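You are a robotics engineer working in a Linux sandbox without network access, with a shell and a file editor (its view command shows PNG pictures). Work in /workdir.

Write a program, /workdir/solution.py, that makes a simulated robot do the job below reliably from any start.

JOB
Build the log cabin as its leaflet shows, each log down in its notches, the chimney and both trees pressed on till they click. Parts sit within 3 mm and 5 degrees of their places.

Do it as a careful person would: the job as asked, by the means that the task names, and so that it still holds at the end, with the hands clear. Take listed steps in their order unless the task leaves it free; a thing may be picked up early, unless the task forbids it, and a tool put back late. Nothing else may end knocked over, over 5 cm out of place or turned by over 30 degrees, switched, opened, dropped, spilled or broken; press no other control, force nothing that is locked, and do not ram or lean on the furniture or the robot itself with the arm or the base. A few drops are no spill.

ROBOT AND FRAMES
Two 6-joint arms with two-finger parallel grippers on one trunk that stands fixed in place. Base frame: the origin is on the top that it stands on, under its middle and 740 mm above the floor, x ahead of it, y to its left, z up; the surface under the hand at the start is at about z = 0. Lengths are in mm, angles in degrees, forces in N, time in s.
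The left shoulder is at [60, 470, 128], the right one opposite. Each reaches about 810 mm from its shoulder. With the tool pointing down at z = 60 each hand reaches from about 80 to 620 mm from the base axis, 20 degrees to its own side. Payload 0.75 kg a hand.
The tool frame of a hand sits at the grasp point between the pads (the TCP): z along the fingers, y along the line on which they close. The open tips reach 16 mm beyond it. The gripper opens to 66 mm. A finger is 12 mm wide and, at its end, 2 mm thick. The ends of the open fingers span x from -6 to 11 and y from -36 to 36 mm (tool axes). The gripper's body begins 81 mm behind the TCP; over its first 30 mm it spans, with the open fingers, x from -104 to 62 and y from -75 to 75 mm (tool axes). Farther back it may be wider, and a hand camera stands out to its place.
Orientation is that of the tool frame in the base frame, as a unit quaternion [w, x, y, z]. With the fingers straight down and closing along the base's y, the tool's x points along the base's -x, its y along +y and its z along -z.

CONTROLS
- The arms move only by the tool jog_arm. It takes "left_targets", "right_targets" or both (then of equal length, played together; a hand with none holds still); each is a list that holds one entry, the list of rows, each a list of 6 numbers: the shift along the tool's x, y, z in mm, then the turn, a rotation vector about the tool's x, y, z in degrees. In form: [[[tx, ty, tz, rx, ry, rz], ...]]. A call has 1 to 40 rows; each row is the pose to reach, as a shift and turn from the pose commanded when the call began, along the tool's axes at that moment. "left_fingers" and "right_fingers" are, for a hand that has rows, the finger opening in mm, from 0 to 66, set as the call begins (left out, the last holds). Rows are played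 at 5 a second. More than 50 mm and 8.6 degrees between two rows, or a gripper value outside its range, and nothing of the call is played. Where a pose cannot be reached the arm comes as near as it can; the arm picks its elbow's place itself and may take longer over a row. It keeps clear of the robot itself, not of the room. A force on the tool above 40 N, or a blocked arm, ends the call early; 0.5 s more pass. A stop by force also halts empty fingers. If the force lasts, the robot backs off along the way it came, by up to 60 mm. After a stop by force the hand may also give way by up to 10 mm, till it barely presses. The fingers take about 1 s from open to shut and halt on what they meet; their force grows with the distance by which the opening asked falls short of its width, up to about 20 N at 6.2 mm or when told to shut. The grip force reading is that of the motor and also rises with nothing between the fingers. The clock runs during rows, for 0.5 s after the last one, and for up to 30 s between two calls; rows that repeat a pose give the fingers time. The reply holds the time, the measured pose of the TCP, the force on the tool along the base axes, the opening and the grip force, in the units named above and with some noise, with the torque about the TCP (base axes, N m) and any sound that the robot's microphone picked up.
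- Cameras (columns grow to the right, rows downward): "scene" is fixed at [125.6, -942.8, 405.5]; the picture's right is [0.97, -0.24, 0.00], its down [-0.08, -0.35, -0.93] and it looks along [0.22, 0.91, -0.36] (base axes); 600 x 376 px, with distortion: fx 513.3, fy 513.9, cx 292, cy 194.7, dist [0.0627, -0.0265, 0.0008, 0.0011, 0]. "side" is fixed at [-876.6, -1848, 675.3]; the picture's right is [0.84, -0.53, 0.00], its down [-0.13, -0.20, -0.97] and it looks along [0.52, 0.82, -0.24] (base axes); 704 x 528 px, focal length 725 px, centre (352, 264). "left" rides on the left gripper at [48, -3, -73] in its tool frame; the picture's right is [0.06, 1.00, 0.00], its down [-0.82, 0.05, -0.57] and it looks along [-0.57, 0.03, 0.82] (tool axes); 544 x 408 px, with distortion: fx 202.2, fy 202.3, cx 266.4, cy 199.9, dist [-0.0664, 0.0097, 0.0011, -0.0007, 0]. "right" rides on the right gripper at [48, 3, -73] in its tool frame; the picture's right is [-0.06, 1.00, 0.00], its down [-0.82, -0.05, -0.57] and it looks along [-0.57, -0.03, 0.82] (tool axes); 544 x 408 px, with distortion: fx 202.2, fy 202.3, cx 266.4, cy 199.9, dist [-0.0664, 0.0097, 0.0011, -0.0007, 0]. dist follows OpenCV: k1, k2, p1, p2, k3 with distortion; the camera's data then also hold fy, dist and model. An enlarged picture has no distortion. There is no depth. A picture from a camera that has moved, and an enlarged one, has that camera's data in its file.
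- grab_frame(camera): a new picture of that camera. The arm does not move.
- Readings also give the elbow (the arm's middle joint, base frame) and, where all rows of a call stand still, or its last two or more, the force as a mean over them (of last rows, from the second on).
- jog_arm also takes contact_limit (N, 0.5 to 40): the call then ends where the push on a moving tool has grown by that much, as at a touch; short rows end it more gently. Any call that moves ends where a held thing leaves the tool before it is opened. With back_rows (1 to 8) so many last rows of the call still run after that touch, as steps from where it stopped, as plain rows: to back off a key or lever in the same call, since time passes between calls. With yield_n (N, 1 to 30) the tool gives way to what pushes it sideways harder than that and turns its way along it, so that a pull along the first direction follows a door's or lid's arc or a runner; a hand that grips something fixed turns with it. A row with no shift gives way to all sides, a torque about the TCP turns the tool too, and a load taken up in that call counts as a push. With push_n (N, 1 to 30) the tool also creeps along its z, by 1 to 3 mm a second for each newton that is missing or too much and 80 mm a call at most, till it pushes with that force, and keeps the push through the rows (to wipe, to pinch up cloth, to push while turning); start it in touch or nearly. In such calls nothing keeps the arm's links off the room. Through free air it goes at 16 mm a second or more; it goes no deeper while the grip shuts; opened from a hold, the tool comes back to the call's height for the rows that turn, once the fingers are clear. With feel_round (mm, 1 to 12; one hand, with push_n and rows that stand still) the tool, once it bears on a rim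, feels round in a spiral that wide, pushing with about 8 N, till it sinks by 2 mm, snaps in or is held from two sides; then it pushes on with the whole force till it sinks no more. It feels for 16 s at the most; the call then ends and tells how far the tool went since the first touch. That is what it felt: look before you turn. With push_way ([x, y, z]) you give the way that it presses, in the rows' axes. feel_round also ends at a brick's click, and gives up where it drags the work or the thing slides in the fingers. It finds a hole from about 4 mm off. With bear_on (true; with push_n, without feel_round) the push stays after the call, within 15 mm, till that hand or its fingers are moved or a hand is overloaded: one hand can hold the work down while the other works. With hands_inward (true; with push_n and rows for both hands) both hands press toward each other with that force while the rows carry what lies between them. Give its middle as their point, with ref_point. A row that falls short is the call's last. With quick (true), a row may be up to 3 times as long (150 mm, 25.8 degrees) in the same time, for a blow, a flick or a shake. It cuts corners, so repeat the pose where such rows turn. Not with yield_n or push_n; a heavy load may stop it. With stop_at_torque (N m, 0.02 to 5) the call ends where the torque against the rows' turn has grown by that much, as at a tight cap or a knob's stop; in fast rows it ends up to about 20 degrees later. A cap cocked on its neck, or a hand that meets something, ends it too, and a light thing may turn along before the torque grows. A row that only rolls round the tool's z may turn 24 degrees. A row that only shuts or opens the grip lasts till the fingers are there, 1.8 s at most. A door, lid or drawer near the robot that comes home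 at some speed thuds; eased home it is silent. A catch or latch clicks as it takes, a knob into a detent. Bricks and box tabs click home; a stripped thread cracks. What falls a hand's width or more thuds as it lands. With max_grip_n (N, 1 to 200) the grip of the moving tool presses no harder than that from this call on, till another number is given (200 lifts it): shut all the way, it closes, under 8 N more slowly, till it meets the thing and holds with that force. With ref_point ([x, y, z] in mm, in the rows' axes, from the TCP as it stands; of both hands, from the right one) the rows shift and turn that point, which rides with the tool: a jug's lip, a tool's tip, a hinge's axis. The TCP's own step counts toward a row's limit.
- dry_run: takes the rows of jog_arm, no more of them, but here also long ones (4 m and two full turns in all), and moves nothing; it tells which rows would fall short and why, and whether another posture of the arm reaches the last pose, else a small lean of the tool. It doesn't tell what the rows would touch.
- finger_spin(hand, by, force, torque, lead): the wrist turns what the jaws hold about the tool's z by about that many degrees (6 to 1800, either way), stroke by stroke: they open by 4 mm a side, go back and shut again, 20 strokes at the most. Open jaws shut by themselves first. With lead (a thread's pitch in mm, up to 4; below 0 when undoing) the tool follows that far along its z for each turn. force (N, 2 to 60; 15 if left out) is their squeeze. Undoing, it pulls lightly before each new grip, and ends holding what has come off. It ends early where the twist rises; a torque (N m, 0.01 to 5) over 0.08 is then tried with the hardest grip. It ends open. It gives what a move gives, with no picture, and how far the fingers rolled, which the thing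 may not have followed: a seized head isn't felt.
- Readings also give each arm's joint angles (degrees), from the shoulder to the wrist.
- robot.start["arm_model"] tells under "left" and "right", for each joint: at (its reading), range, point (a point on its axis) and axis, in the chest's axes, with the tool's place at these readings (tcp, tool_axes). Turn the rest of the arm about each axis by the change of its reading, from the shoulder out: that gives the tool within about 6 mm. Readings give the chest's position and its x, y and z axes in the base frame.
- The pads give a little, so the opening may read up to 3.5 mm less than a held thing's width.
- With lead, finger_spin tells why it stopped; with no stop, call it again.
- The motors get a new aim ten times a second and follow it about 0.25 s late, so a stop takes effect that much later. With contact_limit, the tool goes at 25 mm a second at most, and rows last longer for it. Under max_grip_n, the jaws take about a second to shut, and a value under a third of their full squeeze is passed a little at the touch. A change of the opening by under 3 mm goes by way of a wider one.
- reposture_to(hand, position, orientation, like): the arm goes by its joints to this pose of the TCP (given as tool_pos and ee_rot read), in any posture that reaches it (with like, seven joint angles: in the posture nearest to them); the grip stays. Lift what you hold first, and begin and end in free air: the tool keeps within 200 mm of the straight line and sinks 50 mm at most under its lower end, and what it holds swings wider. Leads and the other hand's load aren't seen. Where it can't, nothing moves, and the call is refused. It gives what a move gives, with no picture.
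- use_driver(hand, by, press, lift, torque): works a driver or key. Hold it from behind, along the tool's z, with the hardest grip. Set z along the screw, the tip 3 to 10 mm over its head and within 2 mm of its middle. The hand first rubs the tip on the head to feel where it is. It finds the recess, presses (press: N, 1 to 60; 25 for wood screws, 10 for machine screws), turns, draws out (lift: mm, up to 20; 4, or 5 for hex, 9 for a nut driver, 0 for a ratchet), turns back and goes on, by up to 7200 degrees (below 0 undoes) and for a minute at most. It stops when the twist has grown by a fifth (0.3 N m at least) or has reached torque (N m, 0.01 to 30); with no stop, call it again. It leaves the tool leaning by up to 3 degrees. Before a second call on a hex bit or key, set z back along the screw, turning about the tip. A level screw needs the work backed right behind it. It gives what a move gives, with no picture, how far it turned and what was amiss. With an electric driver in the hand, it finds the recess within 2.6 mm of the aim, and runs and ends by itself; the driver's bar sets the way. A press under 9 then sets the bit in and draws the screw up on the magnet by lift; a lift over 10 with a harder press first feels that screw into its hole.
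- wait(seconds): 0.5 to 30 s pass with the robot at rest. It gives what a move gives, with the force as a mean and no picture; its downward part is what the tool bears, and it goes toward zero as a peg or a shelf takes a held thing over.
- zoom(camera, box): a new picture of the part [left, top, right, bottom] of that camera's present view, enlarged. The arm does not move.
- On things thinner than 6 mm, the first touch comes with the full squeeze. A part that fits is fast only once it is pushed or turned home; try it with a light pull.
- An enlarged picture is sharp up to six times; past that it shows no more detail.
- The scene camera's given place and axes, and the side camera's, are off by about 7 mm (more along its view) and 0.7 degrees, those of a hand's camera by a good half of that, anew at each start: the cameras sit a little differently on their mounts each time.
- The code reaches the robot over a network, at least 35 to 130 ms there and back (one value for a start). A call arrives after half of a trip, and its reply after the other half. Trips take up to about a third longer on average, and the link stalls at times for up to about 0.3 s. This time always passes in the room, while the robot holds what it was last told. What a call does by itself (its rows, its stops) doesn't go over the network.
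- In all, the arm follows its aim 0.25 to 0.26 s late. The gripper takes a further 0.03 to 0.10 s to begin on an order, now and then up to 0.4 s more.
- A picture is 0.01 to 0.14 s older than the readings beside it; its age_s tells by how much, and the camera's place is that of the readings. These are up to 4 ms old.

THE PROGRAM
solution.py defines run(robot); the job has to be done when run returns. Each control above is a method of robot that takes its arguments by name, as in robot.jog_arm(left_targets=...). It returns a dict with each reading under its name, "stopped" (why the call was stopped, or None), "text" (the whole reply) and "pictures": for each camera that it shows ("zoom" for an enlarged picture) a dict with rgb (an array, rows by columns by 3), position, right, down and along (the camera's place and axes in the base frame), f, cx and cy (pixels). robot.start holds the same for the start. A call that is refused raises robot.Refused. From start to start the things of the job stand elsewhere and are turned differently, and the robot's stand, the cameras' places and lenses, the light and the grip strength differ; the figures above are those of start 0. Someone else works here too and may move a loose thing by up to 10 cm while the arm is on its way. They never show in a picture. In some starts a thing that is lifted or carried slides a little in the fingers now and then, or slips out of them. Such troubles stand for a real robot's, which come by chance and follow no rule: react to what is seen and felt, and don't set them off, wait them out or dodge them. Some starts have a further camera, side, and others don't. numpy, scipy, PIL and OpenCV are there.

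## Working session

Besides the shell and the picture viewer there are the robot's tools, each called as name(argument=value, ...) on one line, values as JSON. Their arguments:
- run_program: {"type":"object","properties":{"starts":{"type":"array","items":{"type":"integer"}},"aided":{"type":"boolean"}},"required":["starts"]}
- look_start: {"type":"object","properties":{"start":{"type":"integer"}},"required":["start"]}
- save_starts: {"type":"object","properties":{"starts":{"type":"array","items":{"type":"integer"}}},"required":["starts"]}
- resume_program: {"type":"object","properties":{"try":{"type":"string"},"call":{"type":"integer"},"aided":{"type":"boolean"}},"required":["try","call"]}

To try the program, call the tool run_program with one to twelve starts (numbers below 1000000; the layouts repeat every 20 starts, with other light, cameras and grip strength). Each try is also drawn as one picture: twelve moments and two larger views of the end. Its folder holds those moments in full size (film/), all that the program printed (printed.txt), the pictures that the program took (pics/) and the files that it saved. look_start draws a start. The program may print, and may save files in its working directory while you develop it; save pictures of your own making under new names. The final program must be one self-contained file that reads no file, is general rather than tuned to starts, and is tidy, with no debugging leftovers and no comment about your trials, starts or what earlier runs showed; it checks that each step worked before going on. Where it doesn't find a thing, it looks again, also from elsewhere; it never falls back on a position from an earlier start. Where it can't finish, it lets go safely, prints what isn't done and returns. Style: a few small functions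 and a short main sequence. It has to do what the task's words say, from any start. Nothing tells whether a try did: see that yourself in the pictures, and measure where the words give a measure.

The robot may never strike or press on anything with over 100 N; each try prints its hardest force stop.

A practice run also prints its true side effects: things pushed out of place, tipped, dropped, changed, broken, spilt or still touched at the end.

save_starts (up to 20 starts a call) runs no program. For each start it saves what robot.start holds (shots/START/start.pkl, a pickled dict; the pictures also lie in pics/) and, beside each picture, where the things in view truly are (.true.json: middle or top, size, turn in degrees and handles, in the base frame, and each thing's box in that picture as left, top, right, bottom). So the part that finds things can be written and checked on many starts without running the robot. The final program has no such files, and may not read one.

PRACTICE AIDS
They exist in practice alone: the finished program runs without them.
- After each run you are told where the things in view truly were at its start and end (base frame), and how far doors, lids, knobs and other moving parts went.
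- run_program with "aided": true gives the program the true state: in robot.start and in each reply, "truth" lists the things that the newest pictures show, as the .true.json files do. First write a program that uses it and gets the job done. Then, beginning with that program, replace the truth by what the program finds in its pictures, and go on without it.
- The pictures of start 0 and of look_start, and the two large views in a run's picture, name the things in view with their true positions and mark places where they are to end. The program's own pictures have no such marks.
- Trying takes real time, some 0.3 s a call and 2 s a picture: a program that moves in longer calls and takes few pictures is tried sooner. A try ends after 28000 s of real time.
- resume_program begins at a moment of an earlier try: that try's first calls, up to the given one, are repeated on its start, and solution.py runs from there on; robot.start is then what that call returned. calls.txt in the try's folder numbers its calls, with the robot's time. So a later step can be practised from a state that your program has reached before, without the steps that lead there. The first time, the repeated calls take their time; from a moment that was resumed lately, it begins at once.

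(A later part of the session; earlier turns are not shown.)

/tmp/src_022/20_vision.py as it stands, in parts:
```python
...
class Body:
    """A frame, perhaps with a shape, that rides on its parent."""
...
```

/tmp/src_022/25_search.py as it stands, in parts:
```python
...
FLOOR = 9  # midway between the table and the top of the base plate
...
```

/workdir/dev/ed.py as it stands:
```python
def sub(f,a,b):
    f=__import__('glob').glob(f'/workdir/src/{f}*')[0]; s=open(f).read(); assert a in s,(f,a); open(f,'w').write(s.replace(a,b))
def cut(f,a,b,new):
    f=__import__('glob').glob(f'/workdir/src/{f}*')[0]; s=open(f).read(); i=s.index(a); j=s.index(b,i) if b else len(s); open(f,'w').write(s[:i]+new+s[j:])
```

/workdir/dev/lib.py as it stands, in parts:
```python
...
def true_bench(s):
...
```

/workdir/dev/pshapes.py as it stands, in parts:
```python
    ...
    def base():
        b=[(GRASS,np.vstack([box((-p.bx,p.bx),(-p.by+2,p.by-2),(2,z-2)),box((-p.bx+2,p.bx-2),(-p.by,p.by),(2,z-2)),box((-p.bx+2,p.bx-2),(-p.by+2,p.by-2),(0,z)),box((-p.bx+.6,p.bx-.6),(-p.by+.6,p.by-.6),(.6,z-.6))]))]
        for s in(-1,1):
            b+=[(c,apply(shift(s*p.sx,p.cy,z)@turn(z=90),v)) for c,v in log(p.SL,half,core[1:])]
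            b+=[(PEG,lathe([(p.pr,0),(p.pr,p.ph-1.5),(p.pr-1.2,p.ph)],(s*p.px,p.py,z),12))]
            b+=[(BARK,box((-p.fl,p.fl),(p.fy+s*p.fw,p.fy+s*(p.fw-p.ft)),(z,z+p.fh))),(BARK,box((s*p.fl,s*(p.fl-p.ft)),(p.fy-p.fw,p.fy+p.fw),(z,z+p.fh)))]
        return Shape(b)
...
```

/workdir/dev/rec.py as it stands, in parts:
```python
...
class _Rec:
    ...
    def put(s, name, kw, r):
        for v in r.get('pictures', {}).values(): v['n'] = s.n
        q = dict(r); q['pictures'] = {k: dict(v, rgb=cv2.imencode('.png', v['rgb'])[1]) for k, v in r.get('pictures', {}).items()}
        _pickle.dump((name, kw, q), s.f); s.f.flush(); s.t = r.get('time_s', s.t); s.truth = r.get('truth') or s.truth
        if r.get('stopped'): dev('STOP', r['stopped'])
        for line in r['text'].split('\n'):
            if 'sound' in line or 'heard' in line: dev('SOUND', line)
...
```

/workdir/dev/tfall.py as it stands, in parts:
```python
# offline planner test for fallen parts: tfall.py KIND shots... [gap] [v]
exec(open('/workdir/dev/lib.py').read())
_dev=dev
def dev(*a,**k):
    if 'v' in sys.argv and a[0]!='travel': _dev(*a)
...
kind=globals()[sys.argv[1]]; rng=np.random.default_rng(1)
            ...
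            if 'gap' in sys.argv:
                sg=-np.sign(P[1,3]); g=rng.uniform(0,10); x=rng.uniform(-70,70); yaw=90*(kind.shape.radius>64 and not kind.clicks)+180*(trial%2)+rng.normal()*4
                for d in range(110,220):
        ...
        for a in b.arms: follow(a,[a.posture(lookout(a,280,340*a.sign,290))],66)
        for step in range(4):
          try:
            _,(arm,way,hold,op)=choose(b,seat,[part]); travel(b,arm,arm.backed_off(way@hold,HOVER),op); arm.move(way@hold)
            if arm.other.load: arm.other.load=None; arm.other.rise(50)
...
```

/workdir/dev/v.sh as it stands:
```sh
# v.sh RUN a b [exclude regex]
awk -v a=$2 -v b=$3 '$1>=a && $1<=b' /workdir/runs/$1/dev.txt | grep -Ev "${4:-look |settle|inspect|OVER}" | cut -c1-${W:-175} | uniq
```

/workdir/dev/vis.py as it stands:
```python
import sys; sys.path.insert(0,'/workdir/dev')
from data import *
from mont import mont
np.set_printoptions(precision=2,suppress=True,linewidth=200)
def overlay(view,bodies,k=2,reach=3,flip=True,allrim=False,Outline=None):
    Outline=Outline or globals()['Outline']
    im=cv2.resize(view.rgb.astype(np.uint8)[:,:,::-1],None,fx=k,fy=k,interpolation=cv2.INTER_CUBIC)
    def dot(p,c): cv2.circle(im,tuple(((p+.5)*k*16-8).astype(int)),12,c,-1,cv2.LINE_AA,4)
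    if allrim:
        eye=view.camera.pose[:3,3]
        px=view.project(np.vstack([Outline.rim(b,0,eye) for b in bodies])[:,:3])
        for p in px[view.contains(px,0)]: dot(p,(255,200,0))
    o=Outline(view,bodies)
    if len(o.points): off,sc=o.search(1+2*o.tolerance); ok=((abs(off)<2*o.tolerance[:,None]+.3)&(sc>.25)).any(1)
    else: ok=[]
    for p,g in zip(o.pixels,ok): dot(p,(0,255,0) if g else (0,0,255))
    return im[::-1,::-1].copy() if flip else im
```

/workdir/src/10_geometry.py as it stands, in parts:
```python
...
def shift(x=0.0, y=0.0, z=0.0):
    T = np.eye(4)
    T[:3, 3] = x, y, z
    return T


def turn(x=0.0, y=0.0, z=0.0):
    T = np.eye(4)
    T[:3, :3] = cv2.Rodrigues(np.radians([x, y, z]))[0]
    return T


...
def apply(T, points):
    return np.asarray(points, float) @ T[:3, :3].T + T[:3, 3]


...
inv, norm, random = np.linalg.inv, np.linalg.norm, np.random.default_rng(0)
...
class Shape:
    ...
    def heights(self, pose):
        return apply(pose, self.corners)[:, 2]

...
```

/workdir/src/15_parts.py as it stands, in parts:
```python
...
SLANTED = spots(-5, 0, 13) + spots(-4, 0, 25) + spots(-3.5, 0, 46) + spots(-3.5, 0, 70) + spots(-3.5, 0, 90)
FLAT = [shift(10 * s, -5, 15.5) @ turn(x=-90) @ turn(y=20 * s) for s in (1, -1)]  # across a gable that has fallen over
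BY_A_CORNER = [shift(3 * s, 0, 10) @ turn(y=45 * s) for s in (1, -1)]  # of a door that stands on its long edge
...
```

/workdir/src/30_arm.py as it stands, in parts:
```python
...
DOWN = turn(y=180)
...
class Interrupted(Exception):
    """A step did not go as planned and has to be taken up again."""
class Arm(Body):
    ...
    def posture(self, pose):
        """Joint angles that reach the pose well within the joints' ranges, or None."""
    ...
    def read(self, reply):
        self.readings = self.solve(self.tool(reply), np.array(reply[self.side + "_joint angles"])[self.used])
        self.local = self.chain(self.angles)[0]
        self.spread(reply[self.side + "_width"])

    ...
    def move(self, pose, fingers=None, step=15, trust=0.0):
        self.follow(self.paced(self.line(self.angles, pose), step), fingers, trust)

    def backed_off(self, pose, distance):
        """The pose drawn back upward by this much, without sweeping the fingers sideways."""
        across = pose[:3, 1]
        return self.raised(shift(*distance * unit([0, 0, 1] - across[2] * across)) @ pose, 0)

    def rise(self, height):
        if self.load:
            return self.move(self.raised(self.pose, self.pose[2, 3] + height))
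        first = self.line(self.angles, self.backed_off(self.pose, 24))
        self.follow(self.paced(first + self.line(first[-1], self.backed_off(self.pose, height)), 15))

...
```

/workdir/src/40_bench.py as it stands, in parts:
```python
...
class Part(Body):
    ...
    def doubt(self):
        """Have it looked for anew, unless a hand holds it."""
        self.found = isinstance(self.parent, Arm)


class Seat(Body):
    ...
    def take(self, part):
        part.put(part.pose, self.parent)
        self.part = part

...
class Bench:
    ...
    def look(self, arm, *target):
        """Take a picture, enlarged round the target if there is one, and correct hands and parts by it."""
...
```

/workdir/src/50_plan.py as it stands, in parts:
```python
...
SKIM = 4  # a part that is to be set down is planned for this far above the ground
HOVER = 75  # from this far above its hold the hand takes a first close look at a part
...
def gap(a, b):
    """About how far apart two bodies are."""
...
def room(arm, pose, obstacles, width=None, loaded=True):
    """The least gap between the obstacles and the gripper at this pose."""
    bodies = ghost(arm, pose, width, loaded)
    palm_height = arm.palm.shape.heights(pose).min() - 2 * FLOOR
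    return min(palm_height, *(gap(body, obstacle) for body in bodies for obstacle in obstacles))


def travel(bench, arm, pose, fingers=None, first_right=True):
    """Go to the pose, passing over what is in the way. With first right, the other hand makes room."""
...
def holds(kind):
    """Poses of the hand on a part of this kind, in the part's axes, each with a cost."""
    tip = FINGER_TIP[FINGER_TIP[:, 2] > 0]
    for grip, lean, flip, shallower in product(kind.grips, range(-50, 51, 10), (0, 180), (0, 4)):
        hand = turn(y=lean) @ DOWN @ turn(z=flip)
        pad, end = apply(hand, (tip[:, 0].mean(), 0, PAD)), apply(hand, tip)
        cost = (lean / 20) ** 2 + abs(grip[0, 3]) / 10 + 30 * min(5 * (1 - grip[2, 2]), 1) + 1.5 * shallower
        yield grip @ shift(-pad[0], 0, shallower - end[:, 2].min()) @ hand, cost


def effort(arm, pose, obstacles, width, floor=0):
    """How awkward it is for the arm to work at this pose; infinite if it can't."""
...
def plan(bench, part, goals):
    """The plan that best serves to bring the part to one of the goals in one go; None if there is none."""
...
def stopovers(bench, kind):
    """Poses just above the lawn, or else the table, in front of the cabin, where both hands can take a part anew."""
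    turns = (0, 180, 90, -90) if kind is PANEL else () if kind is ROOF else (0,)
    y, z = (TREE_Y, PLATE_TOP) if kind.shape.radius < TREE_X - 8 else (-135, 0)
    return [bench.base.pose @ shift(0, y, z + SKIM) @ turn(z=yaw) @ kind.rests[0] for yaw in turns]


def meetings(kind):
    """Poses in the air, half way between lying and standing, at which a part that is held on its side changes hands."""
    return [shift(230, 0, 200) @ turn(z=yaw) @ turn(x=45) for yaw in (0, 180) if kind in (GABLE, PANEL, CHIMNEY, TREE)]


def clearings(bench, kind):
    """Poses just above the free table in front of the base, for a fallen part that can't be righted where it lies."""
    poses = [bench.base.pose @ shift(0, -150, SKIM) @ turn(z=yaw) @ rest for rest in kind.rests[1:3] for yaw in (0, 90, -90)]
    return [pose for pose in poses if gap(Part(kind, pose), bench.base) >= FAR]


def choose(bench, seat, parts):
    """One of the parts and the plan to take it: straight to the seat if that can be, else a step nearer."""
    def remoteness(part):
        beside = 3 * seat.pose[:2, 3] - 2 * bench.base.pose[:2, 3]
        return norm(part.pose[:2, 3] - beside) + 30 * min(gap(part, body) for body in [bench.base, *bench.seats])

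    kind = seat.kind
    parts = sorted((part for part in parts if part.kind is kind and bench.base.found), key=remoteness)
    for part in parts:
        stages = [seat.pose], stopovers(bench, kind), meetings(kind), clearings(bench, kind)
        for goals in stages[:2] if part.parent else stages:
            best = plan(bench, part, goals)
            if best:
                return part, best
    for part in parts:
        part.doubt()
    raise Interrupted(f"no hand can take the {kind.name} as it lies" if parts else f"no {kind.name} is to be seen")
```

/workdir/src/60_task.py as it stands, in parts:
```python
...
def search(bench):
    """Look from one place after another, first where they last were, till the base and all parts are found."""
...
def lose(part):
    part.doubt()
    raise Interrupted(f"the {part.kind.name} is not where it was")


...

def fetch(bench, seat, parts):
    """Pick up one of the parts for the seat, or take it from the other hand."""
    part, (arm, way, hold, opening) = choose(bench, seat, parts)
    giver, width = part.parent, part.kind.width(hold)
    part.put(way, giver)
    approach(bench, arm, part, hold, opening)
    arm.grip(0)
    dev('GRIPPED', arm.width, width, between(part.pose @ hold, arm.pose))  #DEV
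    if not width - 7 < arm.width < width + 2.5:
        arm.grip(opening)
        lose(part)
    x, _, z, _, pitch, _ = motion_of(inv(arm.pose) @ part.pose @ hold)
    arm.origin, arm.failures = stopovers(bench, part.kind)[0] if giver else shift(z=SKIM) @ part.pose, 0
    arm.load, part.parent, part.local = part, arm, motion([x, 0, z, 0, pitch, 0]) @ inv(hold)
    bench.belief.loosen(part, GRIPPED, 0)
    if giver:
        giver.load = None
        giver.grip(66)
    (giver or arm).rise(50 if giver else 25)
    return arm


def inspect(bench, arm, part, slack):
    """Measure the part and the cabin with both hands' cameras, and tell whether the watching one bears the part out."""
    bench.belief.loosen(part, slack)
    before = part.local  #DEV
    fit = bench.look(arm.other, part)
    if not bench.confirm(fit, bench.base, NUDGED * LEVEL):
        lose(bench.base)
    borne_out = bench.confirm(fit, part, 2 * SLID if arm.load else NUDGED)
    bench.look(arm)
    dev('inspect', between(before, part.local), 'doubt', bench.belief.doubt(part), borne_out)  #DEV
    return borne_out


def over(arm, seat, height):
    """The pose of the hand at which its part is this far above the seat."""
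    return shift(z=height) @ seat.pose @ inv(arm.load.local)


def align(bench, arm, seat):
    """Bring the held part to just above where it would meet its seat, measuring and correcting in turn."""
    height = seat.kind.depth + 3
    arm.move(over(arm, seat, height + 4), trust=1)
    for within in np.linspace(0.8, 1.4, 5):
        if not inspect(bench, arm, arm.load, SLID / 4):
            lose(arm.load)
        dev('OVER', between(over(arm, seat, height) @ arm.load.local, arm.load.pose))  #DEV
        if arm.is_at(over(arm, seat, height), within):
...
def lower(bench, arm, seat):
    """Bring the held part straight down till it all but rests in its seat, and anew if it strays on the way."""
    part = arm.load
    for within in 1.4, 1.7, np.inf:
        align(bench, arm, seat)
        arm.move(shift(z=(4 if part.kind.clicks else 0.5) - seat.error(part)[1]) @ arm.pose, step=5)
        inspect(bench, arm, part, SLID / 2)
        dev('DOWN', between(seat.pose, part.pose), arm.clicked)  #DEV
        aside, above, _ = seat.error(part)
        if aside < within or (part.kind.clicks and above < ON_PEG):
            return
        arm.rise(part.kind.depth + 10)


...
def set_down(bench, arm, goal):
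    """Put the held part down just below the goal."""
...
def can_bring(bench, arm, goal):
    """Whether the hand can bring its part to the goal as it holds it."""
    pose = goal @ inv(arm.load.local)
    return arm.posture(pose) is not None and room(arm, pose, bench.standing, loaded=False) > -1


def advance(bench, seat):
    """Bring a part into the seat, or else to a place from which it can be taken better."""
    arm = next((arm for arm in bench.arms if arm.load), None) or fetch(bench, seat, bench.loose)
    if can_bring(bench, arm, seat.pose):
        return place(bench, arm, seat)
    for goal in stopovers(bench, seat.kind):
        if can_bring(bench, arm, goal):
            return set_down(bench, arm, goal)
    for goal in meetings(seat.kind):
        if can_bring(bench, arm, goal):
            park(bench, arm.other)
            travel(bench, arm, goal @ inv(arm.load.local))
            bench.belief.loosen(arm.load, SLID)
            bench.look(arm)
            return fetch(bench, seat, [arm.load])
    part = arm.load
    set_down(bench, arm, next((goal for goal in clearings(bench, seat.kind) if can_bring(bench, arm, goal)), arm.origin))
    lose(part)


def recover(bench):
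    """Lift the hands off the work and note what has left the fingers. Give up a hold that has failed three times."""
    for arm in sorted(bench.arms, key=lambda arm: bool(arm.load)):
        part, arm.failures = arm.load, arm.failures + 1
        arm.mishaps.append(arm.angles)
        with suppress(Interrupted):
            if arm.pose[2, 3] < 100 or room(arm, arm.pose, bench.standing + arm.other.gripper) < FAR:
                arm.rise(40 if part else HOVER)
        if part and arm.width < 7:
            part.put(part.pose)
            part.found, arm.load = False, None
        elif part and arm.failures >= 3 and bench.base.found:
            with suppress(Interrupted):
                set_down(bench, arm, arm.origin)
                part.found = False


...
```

run_program(starts=[59,64,70,71], aided=true)

```text
start 59: the program ran to its end; ended at 1809 s after 1200 calls; force stops 0; side effects: none; picture: runs/024_start59/film.png
truly, at the start (base frame, mm): cabin base middle [359.0, 30.0, 15.0], turned -90.0 degrees; long log middle [223.0, 308.0, 21.0], turned -87.0 degrees; long log middle [276.0, 311.0, 21.0], turned -87.0 degrees; short log middle [212.0, 488.0, 21.0], turned -87.0 degrees; short log middle [265.0, 491.0, 21.0], turned -87.0 degrees; long log middle [329.0, 314.0, 21.0], turned -87.0 degrees; long log middle [382.0, 317.0, 21.0], turned -87.0 degrees; short log middle [318.0, 494.0, 21.0], turned -87.0 degrees; short log middle [371.0, 497.0, 21.0], turned -87.0 degrees; long log middle [435.0, 321.0, 21.0], turned -87.0 degrees; long log middle [487.0, 324.0, 21.0], turned -87.0 degrees; gable middle [432.0, 501.0, 37.0], turned -87.0 degrees; gable middle [481.0, -187.0, 37.0], turned -91.0 degrees; ridge pole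 middle [477.0, -357.0, 16.0], turned -91.0 degrees; cabin door panel middle [342.0, -164.0, 35.0], turned -91.0 degrees; cabin roof middle [352.0, -349.0, 46.0], turned -91.0 degrees
truly, at the end (base frame, mm): cabin base middle [359.0, 30.0, 15.0], turned -90.0 degrees; long log middle [420.0, 31.0, 77.0], turned 89.0 degrees; long log middle [342.0, 30.0, 30.0], turned -90.0 degrees; short log middle [381.0, -30.0, 66.0], turned 180.0 degrees; short log middle [382.0, 90.0, 66.0], turned -179.0 degrees; long log middle [343.0, 29.0, 54.0], turned -90.0 degrees; long log middle [538.0, 97.0, 12.0], turned -89.0 degrees; short log middle [380.0, -30.0, 42.0], turned 0.0 degrees; short log middle [380.0, 90.0, 42.0], turned 180.0 degrees; long log middle [418.0, 30.0, 54.0], turned -90.0 degrees; long log middle [417.0, 31.0, 30.0], turned 90.0 degrees; gable middle [432.0, 501.0, 37.0], turned -87.0 degrees; gable middle [481.0, -187.0, 37.0], turned -91.0 degrees; ridge pole middle [477.0, -357.0, 16.0], turned -91.0 degrees; cabin door panel middle [342.0, -164.0, 35.0], turned -91.0 degrees; cabin roof middle [352.0, -349.0, 46.0], turned -91.0 degrees
  68   78 INTERRUPTED FORCED DROP long log at [496. 317.  66.] width 0.0
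 168  226 INTERRUPTED FORCED DROP short log at [441. 116. 109.] width 0.3
 272  386 INTERRUPTED FORCED DROP long log at [368.  82.  95.] width 0.0
 351  510 INTERRUPTED FORCED DROP short log at [386.  88. 103.] width 0.1
 434  634 INTERRUPTED FORCED DROP long log at [441. 109. 125.] width 0.0
 520  764 INTERRUPTED no long log is to be seen
 613  920 INTERRUPTED the long log did not go down
 708 1062 INTERRUPTED no long log is to be seen
 833 1244 INTERRUPTED the long log did not go down
 950 1411 INTERRUPTED no long log is to be seen
Not done: long log, gable, gable, ridge pole, door, roof, chimney, tree, tree

start 64: the program ran to its end; ended at 1491 s after 892 calls; force stops 0; side effects: none; picture: runs/024_start64/film.png
truly, at the start (base frame, mm): cabin base middle [312.0, 44.0, 15.0], turned -95.0 degrees; long log middle [212.0, 335.0, 21.0], turned -96.0 degrees; long log middle [264.0, 329.0, 21.0], turned -96.0 degrees; short log middle [230.0, 514.0, 21.0], turned -96.0 degrees; short log middle [283.0, 508.0, 21.0], turned -96.0 degrees; long log middle [317.0, 324.0, 21.0], turned -96.0 degrees; long log middle [370.0, 318.0, 21.0], turned -96.0 degrees; short log middle [336.0, 503.0, 21.0], turned -96.0 degrees; short log middle [388.0, 497.0, 21.0], turned -96.0 degrees; long log middle [422.0, 313.0, 21.0], turned -96.0 degrees; long log middle [475.0, 307.0, 21.0], turned -96.0 degrees; gable middle [449.0, 491.0, 37.0], turned -96.0 degrees; gable middle [465.0, -211.0, 37.0], turned -88.0 degrees; ridge pole middle [470.0, -381.0, 16.0], turned -88.0 degrees; cabin door panel middle [325.0, -195.0, 35.0], turned -88.0 degrees; cabin roof middle [345.0, -380.0, 46.0], turned -88.0 degrees
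truly, at the end (base frame, mm): cabin base middle [312.0, 44.0, 15.0], turned -95.0 degrees; long log middle [294.0, 45.0, 77.0], turned -94.0 degrees; long log middle [295.0, 45.0, 53.0], turned -94.0 degrees; short log middle [328.0, -17.0, 65.0], turned 176.0 degrees; short log middle [337.0, 102.0, 65.0], turned -5.0 degrees; long log middle [296.0, 46.0, 30.0], turned -95.0 degrees; long log middle [369.0, 40.0, 77.0], turned -94.0 degrees; short log middle [328.0, -17.0, 42.0], turned -5.0 degrees; short log middle [337.0, 102.0, 42.0], turned -5.0 degrees; long log middle [370.0, 40.0, 30.0], turned -95.0 degrees; long log middle [369.0, 40.0, 53.0], turned -95.0 degrees; gable middle [336.0, 103.0, 105.0], turned 176.0 degrees; gable middle [326.0, -18.0, 105.0], turned 176.0 degrees; ridge pole middle [331.0, 42.0, 126.0], turned 85.0 degrees; cabin door panel middle [274.0, 48.0, 44.0], turned -95.0 degrees; cabin roof middle [331.0, 42.0, 127.0], turned -95.0 degrees
  67   73 INTERRUPTED the long log is not where it was
 170  240 INTERRUPTED FORCED DROP short log at [409.  94. 108.] width 0.0
 291  428 INTERRUPTED FORCED DROP short log at [365. 408.  99.] width 0.1
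 443  656 INTERRUPTED FORCED DROP gable at [461. 464. 148.] width 0.0
 530  816 INTERRUPTED FORCED DROP gable at [372. -54. 150.] width 0.0
 592  937 INTERRUPTED FORCED DROP ridge pole at [ 479. -354.   60.] width 0.0
 656 1051 INTERRUPTED FORCED DROP door at [319. -74. 211.] width 0.0
 678 1095 INTERRUPTED the door is not where it was
 701 1162 INTERRUPTED the arm fell short
The cabin is built.

start 70: the program ran to its end; ended at 1597 s after 916 calls; force stops 0; side effects: none; picture: runs/024_start70/film.png
truly, at the start (base frame, mm): cabin base middle [308.0, 52.0, 15.0], turned -93.0 degrees; long log middle [207.0, 317.0, 21.0], turned -93.0 degrees; long log middle [260.0, 314.0, 21.0], turned -93.0 degrees; short log middle [216.0, 497.0, 21.0], turned -93.0 degrees; short log middle [269.0, 494.0, 21.0], turned -93.0 degrees; long log middle [313.0, 312.0, 21.0], turned -93.0 degrees; long log middle [366.0, 309.0, 21.0], turned -93.0 degrees; short log middle [322.0, 492.0, 21.0], turned -93.0 degrees; short log middle [375.0, 489.0, 21.0], turned -93.0 degrees; long log middle [419.0, 307.0, 21.0], turned -93.0 degrees; long log middle [472.0, 304.0, 21.0], turned -93.0 degrees; gable middle [436.0, 486.0, 37.0], turned -93.0 degrees; gable middle [490.0, -215.0, 37.0], turned -90.0 degrees; ridge pole middle [491.0, -385.0, 16.0], turned -90.0 degrees; cabin door panel middle [350.0, -196.0, 35.0], turned -90.0 degrees; cabin roof middle [366.0, -380.0, 46.0], turned -90.0 degrees
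truly, at the end (base frame, mm): cabin base middle [309.0, 53.0, 15.0], turned -92.0 degrees; long log middle [292.0, 53.0, 77.0], turned -93.0 degrees; long log middle [292.0, 53.0, 30.0], turned -92.0 degrees; short log middle [325.0, -8.0, 65.0], turned 177.0 degrees; short log middle [326.0, -8.0, 42.0], turned 177.0 degrees; long log middle [292.0, 53.0, 53.0], turned -92.0 degrees; long log middle [366.0, 50.0, 77.0], turned -92.0 degrees; short log middle [331.0, 112.0, 42.0], turned 177.0 degrees; short log middle [331.0, 111.0, 65.0], turned -2.0 degrees; long log middle [366.0, 50.0, 53.0], turned -93.0 degrees; long log middle [365.0, 50.0, 30.0], turned -93.0 degrees; gable middle [332.0, 110.0, 105.0], turned -2.0 degrees; gable middle [418.0, -75.0, 10.0], turned -136.0 degrees; ridge pole middle [491.0, -385.0, 16.0], turned -90.0 degrees; cabin door panel middle [350.0, -196.0, 35.0], turned -90.0 degrees; cabin roof middle [366.0, -380.0, 46.0], turned -90.0 degrees
  97  113 INTERRUPTED FORCED DROP long log at [301.  68.  84.] width 0.0
 149  206 INTERRUPTED FORCED DROP short log at [412. 358. 118.] width 0.0
 169  242 INTERRUPTED stopped in row 3 (left hand): the held thing left the tool; the commanded pose is now th
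 206  302 INTERRUPTED stopped in row 4 (left hand): the held thing left the tool; the commanded pose is now th
 307  452 INTERRUPTED FORCED DROP short log at [410. 169. 108.] width 0.0
 396  616 INTERRUPTED the short log is not where it was
 511  808 INTERRUPTED FORCED DROP short log at [447. 140. 132.] width 0.2
 528  857 INTERRUPTED stopped in row 5 (left hand): the held thing left the tool; the commanded pose is now th
 579  946 INTERRUPTED FORCED DROP short log at [347. 399. 112.] width 0.0
 706 1175 INTERRUPTED FORCED DROP gable at [445. 406. 149.] width 0.2
 791 1338 INTERRUPTED FORCED DROP gable at [ 443. -132.  147.] width 0.2
 799 1351 INTERRUPTED no hand can take the gable as it lies
 858 1473 INTERRUPTED stopped in row 6 (right hand): the held thing left the tool; the commanded pose is now t
 867 1488 INTERRUPTED no hand can take the gable as it lies
Not done: gable, ridge pole, door, roof, chimney, tree, tree

start 71: the program ran to its end; ended at 950 s after 473 calls; force stops 0; side effects: none; picture: runs/024_start71/film.png
truly, at the start (base frame, mm): cabin base middle [282.0, 35.0, 15.0], turned -84.0 degrees; long log middle [237.0, 275.0, 21.0], turned -90.0 degrees; long log middle [290.0, 275.0, 21.0], turned -90.0 degrees; short log middle [237.0, 455.0, 21.0], turned -90.0 degrees; short log middle [290.0, 455.0, 21.0], turned -90.0 degrees; long log middle [343.0, 275.0, 21.0], turned -90.0 degrees; long log middle [396.0, 275.0, 21.0], turned -90.0 degrees; short log middle [343.0, 455.0, 21.0], turned -90.0 degrees; short log middle [396.0, 455.0, 21.0], turned -90.0 degrees; long log middle [449.0, 275.0, 21.0], turned -90.0 degrees; long log middle [502.0, 275.0, 21.0], turned -90.0 degrees; gable middle [457.0, 455.0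, 37.0], turned -90.0 degrees; gable middle [476.0, -237.0, 37.0], turned -95.0 degrees; ridge pole middle [462.0, -406.0, 16.0], turned -95.0 degrees; cabin door panel middle [338.0, -205.0, 35.0], turned -95.0 degrees; cabin roof middle [338.0, -391.0, 46.0], turned -95.0 degrees
truly, at the end (base frame, mm): cabin base middle [282.0, 35.0, 15.0], turned -84.0 degrees; long log middle [264.0, 34.0, 30.0], turned -84.0 degrees; long log middle [264.0, 32.0, 54.0], turned -84.0 degrees; short log middle [297.0, 96.0, 66.0], turned 6.0 degrees; short log middle [337.0, 169.0, 15.0], turned -8.0 degrees; long log middle [345.0, 280.0, 21.0], turned -85.0 degrees; long log middle [340.0, 40.0, 54.0], turned -84.0 degrees; short log middle [295.0, 97.0, 42.0], turned 6.0 degrees; short log middle [308.0, -22.0, 42.0], turned -174.0 degrees; long log middle [339.0, 42.0, 30.0], turned -84.0 degrees; long log middle [503.0, 275.0, 21.0], turned -89.0 degrees; gable middle [457.0, 455.0, 37.0], turned -90.0 degrees; gable middle [476.0, -237.0, 37.0], turned -95.0 degrees; ridge pole middle [462.0, -406.0, 16.0], turned -95.0 degrees; cabin door panel middle [338.0, -205.0, 35.0], turned -95.0 degrees; cabin roof middle [338.0, -391.0, 46.0], turned -95.0 degrees
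 113  135 INTERRUPTED FORCED DROP short log at [375. 247. 101.] width 0.1
 235  308 INTERRUPTED FORCED DROP long log at [307. 198. 102.] width 0.0
 291  407 INTERRUPTED FORCED DROP short log at [337. 162. 121.] width 0.0
 328  475 INTERRUPTED no hand can take the short log as it lies
 350  539 INTERRUPTED stopped in row 6 (left hand): the held thing left the tool; the commanded pose is now th
 374  600 INTERRUPTED FORCED DROP short log at [332. 109. 123.] width 0.0
 383  621 INTERRUPTED no hand can take the short log as it lies
Not done: short log, long log, long log, gable, gable, ridge pole, door, roof, chimney, tree, tree
```

```bash
cd /workdir; X="look |settle|inspect|OVER|travel|guess|STOP|DOWN"; W=165; export W; bash dev/v.sh 024_start59 434 1200 "$X" | uniq -f2 | head -30; echo; bash dev/v.sh 024_start70 149 240 "$X"; bash dev/v.sh 024_start70 307 420 "$X" | grep -v long;  bash dev/v.sh 024_start70 511 550 "$X"; bash dev/v.sh 024_start70 791 880 "$X"; echo;  bash dev/v.sh 024_start71 328 400 "$X"
```

```text
 434  634 INTERRUPTED FORCED DROP long log at [441. 109. 125.] width 0.0
 487  716 PLAN long log 3.76 left hold [-5.11 .00 8.95] 35.00 z [-.02 .34 -.94] [-.00 -.34 -.94] [54 3 130 -12 64 -27] [46 36 66 16 65 130]
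 495  728 GRIPPED 20.60 21.00 [.46 .22 -.05 -.17 -.20 -.21]
 508  752 CONFIRM long log 0.70 480 0.71 False
 512  757 CONFIRM long log 0.70 489 0.69 False
 520  764 PLACED long log [-.89 .20 .51 .17 -.20 .07]
 520  764 INTERRUPTED no long log is to be seen
 583  862 FOUND long log 0.90 [544 98.4 15.3] 88.87 [-.00 .90 -.44]
 583  862 PLAN long log 43.61 left hold [5.11 -11.1 10.7] 36.50 z [.28 -.35 -.89] [.68 .33 -.65] [35 40 72 11 43 114] [75 43 65 -48 87 2]
 591  883 GRIPPED 20.40 22.50 [-.22 -.79 -.02 -.09 .12 -.06]
 613  920 INTERRUPTED the long log did not go down
 708 1062 INTERRUPTED no long log is to be seen
 770 1157 FOUND long log 0.91 [544 97.7 15.3] 89.42 [-.00 .89 -.46]
 770 1157 PLAN long log 41.74 left hold [4.24 -11.4 11.1] 36.50 z [.28 -.18 -.94] [.71 .16 -.68] [38 44 62 -2 55 127] [74 35 77 -50 73 5]
 778 1178 GRIPPED 20.60 22.50 [.11 .08 1.23 -.02 -.21 -.13]
 833 1244 INTERRUPTED the long log did not go down
 950 1411 INTERRUPTED no long log is to be seen

 149  206 INTERRUPTED FORCED DROP short log at [412. 358. 118.] width 0.0
 160  226 FOUND short log 0.84 [542 261 13.3] 57.21 [.00 1 .01]
 160  226 PLAN short log 60.56 left hold [-4.24 11.4 11.1] 30.50 z [.49 -.52 -.70] [.13 -.72 -.68] [14 24 111 80 23 -3] [41 11 126 85 27 148]
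 168  241 GRIPPED 19.20 22.50 [.61 -2.08 -1.24 .20 -.25 .14]
 169  242 INTERRUPTED stopped in row 3 (left hand): the held thing left the tool; the commanded pose is now the measured one
 198  286 FOUND short log 0.89 [553 254 11.7] 51.25 [.01 .99 -.11]
 198  286 PLAN short log 53.54 left hold [-3.25 11.4 11.1] 36.50 z [.48 -.38 -.79] [-.04 -.72 -.69] [19 25 104 40 19 35] [37 15 120 70 40 158]
 205  301 GRIPPED 19.50 22.50 [.35 -2.84 -1.94 -.01 -.13 .03]
 206  302 INTERRUPTED stopped in row 4 (left hand): the held thing left the tool; the commanded pose is now the measured one
 307  452 INTERRUPTED FORCED DROP short log at [410. 169. 108.] width 0.0
 316  473 FOUND short log 0.71 [396 187 16.8] 16.76 [.07 .99 -.12]
 322  485 BELIED short log [397 187 15.9]
 330  502 FOUND short log 0.77 [396 187 16.9] 16.26 [.08 .98 -.20]
 383  585 FOUND short log 0.84 [560 246 11.6] 39.59 [.02 .99 -.12]
 383  585 PLAN short log 34.76 left hold [4.24 11.9 .00] 38.00 z [-.17 .19 -.97] [.25 .16 -.96] [41 34 79 -2 81 60] [84 28 92 -16 69 -1]
 390  603 GRIPPED 22.70 24.00 [-1.29 .01 -.47 -.49 .09 .42]
 396  616 INTERRUPTED the short log is not where it was
 406  645 FOUND short log 0.85 [163 58.5 12.5] 87.13 [.04 .99 .15]
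 406  645 PLAN short log 56.11 right hold [3.25 -11.4 11.1] 30.50 z [-.57 .07 -.82] [.04 .72 -.69] [66 51 55 33 87 152] [49 22 107 69 28 -4]
 417  676 GRIPPED 22.50 22.50 [.29 1.73 2.86 .24 .21 .19]
 511  808 INTERRUPTED FORCED DROP short log at [447. 140. 132.] width 0.2
 520  828 FOUND short log 0.94 [433 96.7 12.7] -83.82 [-.00 .60 .80]
 520  828 PLAN short log 53.54 left hold [2.16 12.3 11.8] 30.50 z [-.13 -.19 -.97] [.13 -.72 -.68] [40 40 68 14 71 -48] [40 8 124 75 29 -22]
 527  856 GRIPPED 21.30 22.50 [.06 -.88 -1.9 -.87 -.05 .53]
 528  857 INTERRUPTED stopped in row 5 (left hand): the held thing left the tool; the commanded pose is now the measured one
 537  874 FOUND short log 0.89 [432 96.1 13.2] -84.62 [-.01 -.25 -.97]
 537  874 PLAN short log 34.71 left hold [3.25 6.51 14] 29.50 z [-.19 -.01 -.98] [-.02 -.42 -.91] [42 48 53 8 87 -43] [44 14 105 26 47 25]
 546  903 GRIPPED 20.60 21.50 [-.01 -.53 -.29 -.00 -.06 .05]
 791 1338 INTERRUPTED FORCED DROP gable at [ 443. -132.  147.] width 0.2
 799 1351 FOUND gable 0.91 [437 -88.9 13.7] -127.36 [.00 1 -.05]
 799 1351 INTERRUPTED no hand can take the gable as it lies
 807 1367 FOUND gable 0.87 [437 -88.7 12.8] -127.58 [-.01 1 -.04]
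 807 1367 INTERRUPTED no hand can take the gable as it lies
 815 1384 FOUND gable 0.91 [438 -88.5 13.9] -127.59 [-.01 1 -.05]
 815 1384 INTERRUPTED no hand can take the gable as it lies
 823 1402 FOUND gable 0.87 [437 -88.5 13.4] -127.68 [-.02 1 -.03]
 823 1402 INTERRUPTED no hand can take the gable as it lies
 831 1418 FOUND gable 0.87 [438 -88 14.1] -127.74 [.00 1 -.02]
 831 1418 INTERRUPTED no hand can take the gable as it lies
 839 1436 FOUND gable 0.91 [437 -88.2 13] -127.79 [-.02 1 -.03]
 839 1436 INTERRUPTED no hand can take the gable as it lies
 847 1454 FOUND gable 0.88 [437 -88.6 15] -127.69 [-.03 1 -.04]
 847 1454 PLAN gable 82.50 right hold [10.7 13.9 15.5] 61.00 z [-.05 -.14 -.99] [-.17 .70 -.70] [48 47 56 -3 86 -4] [60 6 96 41 50 36]
 857 1471 GRIPPED 51.80 53.00 [1.38 .40 -2.95 .44 -.24 -.11]
 858 1473 INTERRUPTED stopped in row 6 (right hand): the held thing left the tool; the commanded pose is now the measured one
 867 1488 FOUND gable 0.87 [431 -91.3 13.2] -136.48 [-.03 1 -.00]
 867 1488 INTERRUPTED no hand can take the gable as it lies
 875 1505 FOUND gable 0.88 [431 -90.8 13.8] -136.39 [-.00 1 -.03]
 875 1505 INTERRUPTED no hand can take the gable as it lies

 328  475 PLACED short log [.81 -1.03 .46 .66 .54 .25]
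 328  475 INTERRUPTED no hand can take the short log as it lies
 338  505 FOUND short log 0.71 [331 164 14.3] -1.27 [.05 .92 -.39]
 338  505 PLAN short log 82.94 left hold [-5.81 -10.5 10.1] 36.50 z [.53 -.32 -.78] [.67 -.43 -.60] [56 7 134 -79 16 -46] [89 20 120 -85 42 -119]
 349  537 GRIPPED 22.10 22.50 [1.18 -1.4 .40 .34 .16 -.53]
 350  539 INTERRUPTED stopped in row 6 (left hand): the held thing left the tool; the commanded pose is now the measured one
 360  566 FOUND short log 0.80 [331 159 12.9] 7.06 [-.02 -.35 .94]
 360  566 PLAN short log 25.88 left hold [2.16 3.5 15.1] 35.00 z [.23 -.52 -.82] [.20 -.20 -.96] [41 9 130 57 17 -1] [64 32 73 -6 59 74]
 370  594 GRIPPED 20.70 21.00 [.33 .68 .47 -.17 .35 -.03]
 374  600 INTERRUPTED FORCED DROP short log at [332. 109. 123.] width 0.0
 383  621 FOUND short log 0.73 [342 167 18] -8.60 [-.02 1 -.04]
 383  621 INTERRUPTED no hand can take the short log as it lies
 392  650 FOUND short log 0.66 [342 168 14.5] 171.93 [.06 1 .04]
 392  650 INTERRUPTED no hand can take the short log as it lies
 400  678 FOUND short log 0.71 [342 168 16.2] -6.91 [-.09 .99 .08]
 400  678 INTERRUPTED no hand can take the short log as it lies
```

```bash
cd /workdir && python3 - <<'E'
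exec(open('dev/ed.py').read())
sub('50','for grip, lean, flip, shallower in product(kind.grips, range(-50, 51, 10), (0, 180), (0, 4)):','for grip, lean, flip in product(kind.grips, range(-50, 51, 10), (0, 180)):')
sub('50',' + 1.5 * shallower','')
sub('50','shallower - end[:, 2].min()','-end[:, 2].min()')
sub('15','FLAT = [shift(10 * s, -5, 15.5) @ turn(x=-90) @ turn(y=20 * s) for s in (1, -1)]  # across a gable that has fallen over',
 'FLAT = [shift(x * s, -5, z) @ turn(x=-90) @ turn(y=19 * s)  # across a gable that has fallen over\n        for x, z in [(10, 15.5), (41, 7)] for s in (1, -1)]')
cut('50','def choose(',None,'''def route(bench, seat, part):
    """The plan to take the part straight to the seat if that can be, else a step nearer; else None."""
    stages = [seat.pose], stopovers(bench, part.kind), meetings(part.kind), clearings(bench, part.kind)
    return next(filter(None, (plan(bench, part, goals) for goals in stages[:2 if part.parent else 4])), None)


def candidates(bench, seat):
    """The loose parts that fit the seat. Those that are in the way or on its side come first."""
    def remoteness(part):
        beside = 3 * seat.pose[:2, 3] - 2 * bench.base.pose[:2, 3]
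        return norm(part.pose[:2, 3] - beside) + 30 * min(gap(part, body) for body in [bench.base, *bench.seats])

    return sorted((part for part in bench.loose if part.kind is seat.kind and bench.base.found), key=remoteness)


def strokes(bench, part):
    """The cost, arm, start and end of each stroke by which shut fingers could push the part toward the base's front."""
    others, middle = [body for body in bench.standing if body is not part], apply(part.pose, part.shape.middle)
    height = min(max(middle[2], FLOOR + 3), part.shape.heights(part.pose).max() - 4)
    axis = np.linalg.svd(apply(part.pose, part.shape.core)[:, :2] - middle[:2])[2][0]
    for angle in range(0, 360, 45):
        way = turn(z=np.degrees(np.arctan2(axis[1], axis[0])) + angle)
        steps = {length: shift(*length * way[:3, 0]) for length in range(-100, 61, 4)}
        if all(gap(Body(part.shape, steps[s] @ part.pose), body) > -2 - s / 5 * (body is bench.base)
               for s in (12, 36, 60) for body in others):
            x, y, _ = apply(inv(bench.base.pose) @ steps[60], middle)
            cost = np.hypot(x, y) + 150 * abs(np.arctan2(x, -y)) + angle % 90
            for arm, roll, lean in product(bench.arms, range(0, 360, 90), (0, 25, -25)):
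                hand = shift(*middle[:2], height) @ way @ turn(z=roll) @ turn(y=lean) @ DOWN @ shift(-3, 0, -16)
                start = next((steps[s] @ hand for s in range(-8, -101, -4) if room(arm, steps[s] @ hand, [part], 4) > 3), hand)
                yield cost + sum(effort(arm, steps[s] @ start, others, 4) for s in (0, 32, 60)), arm, start, steps[60] @ start
''')
cut('60','def fetch(','    part.put(way, giver)','''def take(bench, part, arm, way, hold, opening):
    """Pick the part up, or take it from the other hand."""
    giver, width = part.parent, part.kind.width(hold)
''')
sub('60','''    (giver or arm).rise(50 if giver else 25)
    return arm
''','''    (giver or arm).rise(50 if giver else 25)
    return arm


def shove(bench, part):
    """Push a part that no hand can take a little way toward the open."""
    options = [stroke for stroke in strokes(bench, part) if stroke[0] < np.inf]
    if options:
        _, arm, start, end = min(options, key=itemgetter(0))
        dev('SHOVE', part.kind.name, arm.side, start[:3, 3], end[:3, 3], start[:3, 2])  #DEV
        travel(bench, arm, arm.backed_off(start, HOVER), 4)
        bench.look(arm)
        part.doubt()
        for pose in start, end, arm.backed_off(end, HOVER):
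            arm.move(pose, step=8)


def fetch(bench, seat, parts):
    """Get one of the parts into a hand for the seat, and tell which hand that is."""
    for part in parts:
        best = route(bench, seat, part)
        if best:
            return take(bench, part, *best)
    if not parts:
        raise Interrupted(f"no {seat.kind.name} is to be seen")
    if not parts[0].parent:
        shove(bench, parts[0])
    parts[0].doubt()
    raise Interrupted(f"no hand could take the {seat.kind.name} as it lay")
''')
sub('60','fetch(bench, seat, bench.loose)','fetch(bench, seat, candidates(bench, seat))')
sub('60','''    part = arm.load
    set_down(bench, arm, next((goal for goal in clearings(bench, seat.kind) if can_bring(bench, arm, goal)), arm.origin))
    lose(part)
''','''    put_aside(bench, arm)
    search(bench)
''')
sub('60','''def advance(''','''def put_aside(bench, arm):
    """Put the held part down in front of the cabin, or else where it came from, to be looked at anew."""
    part = arm.load
    goals = stopovers(bench, part.kind) + clearings(bench, part.kind)
    set_down(bench, arm, next((goal for goal in goals if can_bring(bench, arm, goal)), arm.origin))
    part.doubt()


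def advance(''')
sub('60','''                set_down(bench, arm, arm.origin)
                part.found = False
''','''                put_aside(bench, arm)
''')
sub('60','''                set_down(bench, arm, arm.origin)
            park''','''                put_aside(bench, arm)
            park''')
s=open('dev/tfall.py').read()
s=s.replace("            _,(arm,way,hold,op)=choose(b,seat,[part]); travel","""            best=route(b,seat,part)
            if not best:
                c,arm,A,E=min(strokes(b,part),key=itemgetter(0),default=(np.inf,0,0,0))
                if c==np.inf or part.parent: raise Interrupted('no stroke')
                d=E[:3,3]-A[:3,3]; part.put(shift(*d*.92)@part.pose); log.append(f'{arm.side[0]}:push{d[:2].round()}'); continue
            arm,way,hold,op=best; travel""").replace('for step in range(4)','for step in range(7)').replace('g=rng.uniform(0,10)','g=rng.uniform(0,5)')
open('dev/tfall.py','w').write(s)
E
export OMP_NUM_THREADS=1; ( (for k in SHORT_LOG LONG_LOG POLE; do timeout 250 python3 dev/tfall.py $k 11 gap; done) > /tmp/a1 2>&1 &  (for k in GABLE PANEL CHIMNEY ; do timeout 250 python3 dev/tfall.py $k 10 gap; done) > /tmp/a2 2>&1; wait); cat /tmp/a1 /tmp/a2
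```

```text
short log 11 FAIL no stroke(5) l:stop>r:seat(8) l:seat(5) l:seat(1) l:seat(4) FAIL no stroke(5)
long log 11 l:push[-60.  -8.]>l:push[-60.  -8.]>l:push[-60.  -8.]>l:seat(34) l:push[-60.  -4.]>l:seat(18) l:seat(9) l:seat(9) l:seat(4) l:push[-60.  -5.]>l:push[-60.  -5.]>l:seat(19)
ridge pole 11 r:push[-60.  -4.]>r:push[-60.  -4.]>r:seat(33) r:push[-60.  -6.]>r:push[-60.  -6.]>r:seat(29) r:push[-60.  -6.]>r:seat(22) r:push[-60.  -4.]>r:push[-60.  -4.]>r:seat(31) r:seat(4) r:seat(7)
gable 10 r:meet>l:seat(3) r:meet>l:seat(4) r:meet>l:seat(3) r:meet>l:seat(4) r:meet>l:seat(3) r:meet>l:seat(4)
door 10 r:stop>l:seat(3) r:push[-60.   5.]>r:push[-60.   5.]>r:clear>l:clear>l:clear>l:clear>l:clear(46) r:clear>l:clear>l:clear>l:clear>l:clear>l:clear>l:clear(41) r:push[-60.   4.]>r:push[-60.   4.]>r:meet>l:seat(33) r:push[-59.  12.]>FAIL no stroke(25) r:push[-60.   4.]>r:push[-60.   4.]>r:clear>l:clear>l:clear>l:clear>l:clear(43)
```

```bash
cd /workdir && cat > /tmp/t3.py <<'E'
exec(open('/workdir/dev/lib.py').read())
last=[]
def dev(*a,**k): last[:]=a
def setup(s,which):
    b=true_bench(s)
    for a in b.arms: a.reaches=lambda pose,w,a=a: True
    for seat in b.seats[:which+1]:
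        part=next(p for p in b.loose if p.kind is seat.kind)
        if seat is not b.seats[which]: part.put(seat.pose,b.base); seat.part=part
    return b,seat,part
if sys.argv[1]=='d':
  for s in (10,19):
    b,seat,part=setup(s,13)
    for r,rest in enumerate(part.kind.rests[1:]):
      out=[]
      for yaw in (0,90,180,270):
        part.put(b.base.pose@shift(0,-150)@turn(z=yaw)@rest)
        out.append(f'{yaw}:'+'/'.join(f'{last[2]:.0f}' if plan(b,part,g) else '-' for g in ([seat.pose],stopovers(b,part.kind),meetings(part.kind))))
      print(s,r,*out,flush=True)
else:
    b,seat,part=setup(11,7)
    for y in (-40,0,40):
      part.put(b.base.pose@shift(-124,y)@turn(z=90)@part.kind.rests[1])
      print(y,[(p.kind.name,round(gap(p,part))) for p in b.standing if gap(p,part)<20])
      for c,arm,A,E in strokes(b,part):
        if arm.side=='left' and E[0,3]<A[0,3]-50:
            oth=[p for p in b.standing if p is not part]
            print(round(c,1),(E-A)[:2,3].round(),A[:3,2].round(1),A[:3,0].round(1),[arm.posture(P) is not None for P in (A,E,arm.backed_off(A,75))],[round(room(arm,P,oth,4),1) for P in (A,E)])
E
export OMP_NUM_THREADS=1; (python3 /tmp/t3.py d > /tmp/a1 2>&1 & python3 /tmp/t3.py s > /tmp/a2 2>&1; wait); cat /tmp/a1; sed 's/np.float64//g' /tmp/a2 | head -30
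```

```text
10 0 0:-/-/41 90:-/-/41 180:-/-/41 270:39/35/41
10 1 0:-/35/32 90:-/-/- 180:-/33/33 270:-/-/-
19 0 0:-/54/41 90:37/33/39 180:-/-/41 270:38/34/40
19 1 0:-/33/32 90:-/-/- 180:-/33/33 270:-/33/33
-40 [('base', 1), ('short log', 0)]
296.4 [-60.  -8.] [-0. -0. -1.] [ 1.   0.1 -0. ] [True, True, True] [(9.2), (8.2)]
297.1 [-60.  -8.] [ 0.4  0.1 -0.9] [0.9 0.1 0.4] [True, True, True] [(7.0), (6.0)]
300.6 [-60.  -8.] [-0.4 -0.1 -0.9] [ 0.9  0.1 -0.4] [True, True, True] [(7.4), (6.2)]
293.8 [-60.  -8.] [ 0. -0. -1.] [-0.1  1.  -0. ] [True, True, True] [(9.0), (8.1)]
inf [-60.  -8.] [-0.1  0.4 -0.9] [-0.1  0.9  0.4] [True, True, True] [(-11.1), (-11.7)]
293.8 [-60.  -8.] [ 0.1 -0.4 -0.9] [-0.1  0.9 -0.4] [True, True, True] [(11.9), (10.6)]
293.9 [-60.  -8.] [ 0.  0. -1.] [-1.  -0.1 -0. ] [True, True, True] [(9.2), (8.2)]
295.6 [-60.  -8.] [-0.4 -0.1 -0.9] [-0.9 -0.1  0.4] [True, True, True] [(7.4), (6.2)]
297.7 [-60.  -8.] [ 0.4  0.1 -0.9] [-0.9 -0.1 -0.4] [True, True, True] [(7.3), (6.4)]
301.7 [-60.  -8.] [-0.  0. -1.] [ 0.1 -1.  -0. ] [True, True, True] [(9.0), (8.0)]
296.5 [-60.  -8.] [ 0.1 -0.4 -0.9] [ 0.1 -0.9  0.4] [True, True, True] [(11.4), (10.1)]
inf [-60.  -8.] [-0.1  0.4 -0.9] [ 0.1 -0.9 -0.4] [True, True, True] [(-10.9), (-11.0)]
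0 [('base', 1), ('short log', 0)]
309.6 [-60.  -8.] [-0. -0. -1.] [ 1.   0.1 -0. ] [True, True, True] [(9.2), (8.2)]
310.1 [-60.  -8.] [ 0.4  0.1 -0.9] [0.9 0.1 0.4] [True, True, True] [(6.8), (6.3)]
313.6 [-60.  -8.] [-0.4 -0.1 -0.9] [ 0.9  0.1 -0.4] [True, True, True] [(7.5), (6.3)]
306.5 [-60.  -8.] [ 0. -0. -1.] [-0.1  1.  -0. ] [True, True, True] [(9.0), (8.1)]
inf [-60.  -8.] [-0.1  0.4 -0.9] [-0.1  0.9  0.4] [True, True, True] [(-12.1), (-5.4)]
306.5 [-60.  -8.] [ 0.1 -0.4 -0.9] [-0.1  0.9 -0.4] [True, True, True] [(11.9), (10.6)]
306.5 [-60.  -8.] [ 0.  0. -1.] [-1.  -0.1 -0. ] [True, True, True] [(9.2), (8.2)]
308.2 [-60.  -8.] [-0.4 -0.1 -0.9] [-0.9 -0.1  0.4] [True, True, True] [(7.5), (6.3)]
310.2 [-60.  -8.] [ 0.4  0.1 -0.9] [-0.9 -0.1 -0.4] [True, True, True] [(7.1), (5.9)]
313.3 [-60.  -8.] [-0.  0. -1.] [ 0.1 -1.  -0. ] [True, True, True] [(9.0), (8.0)]
308.8 [-60.  -8.] [ 0.1 -0.4 -0.9] [ 0.1 -0.9  0.4] [True, True, True] [(11.4), (10.1)]
inf [-60.  -8.] [-0.1  0.4 -0.9] [ 0.1 -0.9 -0.4] [True, True, True] [(-12.0), (-6.8)]
40 [('base', 1), ('short log', 0)]
341.6 [-60.  -8.] [-0. -0. -1.] [ 1.   0.1 -0. ] [True, True, True] [(11.1), (8.2)]
341.6 [-60.  -8.] [ 0.4  0.1 -0.9] [0.9 0.1 0.4] [True, True, True] [(7.5), (6.1)]
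344.7 [-60.  -8.] [-0.4 -0.1 -0.9] [ 0.9  0.1 -0.4] [True, True, True] [(11.7), (6.6)]
```

```bash
cd /workdir && python3 - <<'E'
exec(open('dev/ed.py').read())
cut('50','    poses = [bench.base.pose @ shift(0, -150','def route(','''    return [bench.base.pose @ shift(0, -145, SKIM) @ rest for rest in kind.rests[1:3]]


''')
sub('50','''        if all(gap(Body(part.shape, steps[s] @ part.pose), body) > -2 - s / 5 * (body is bench.base)
               for s in (12, 36, 60) for body in others):''','''        if all(gap(Body(part.shape, steps[s] @ part.pose), body) > -2 - s / 10 for s in (12, 36, 60) for body in others):''')
E
export OMP_NUM_THREADS=1; ( (for k in SHORT_LOG TREE; do timeout 280 python3 dev/tfall.py $k 11 gap; done; timeout 200 python3 dev/tfall.py SHORT_LOG 19 ) > /tmp/a1 2>&1 &  (for k in PANEL CHIMNEY ; do timeout 280 python3 dev/tfall.py $k 10 gap; done) > /tmp/a2 2>&1; wait); cat /tmp/a1 /tmp/a2
```

```text
short log 11 FAIL no stroke(4) l:stop>r:seat(7) l:seat(4) l:seat(1) l:seat(3) FAIL no stroke(4)
tree 11 r:meet>l:seat>FAIL there is no (17) r:meet>l:seat(13) r:meet>l:seat(19) r:meet>l:seat(11) r:meet>l:seat>FAIL there is no (21) r:meet>l:seat(12)
short log 19 l:clear>r:seat(4) l:seat(2) l:seat(2) l:stop>r:seat(3) l:seat(1) l:stop>r:seat(3)
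door 10 r:stop>l:seat(2) r:push[-60.   5.]>r:push[-60.   5.]>l:clear>r:stop>l:seat(19) r:push[-60.  -3.]>r:clear>r:stop>l:seat(13) r:push[-60.   4.]>r:push[-60.   4.]>r:meet>l:seat(23) r:push[-59.  12.]>FAIL no stroke(21) r:push[-60.   4.]>r:push[-60.   4.]>r:clear>r:stop>l:seat(21)
```

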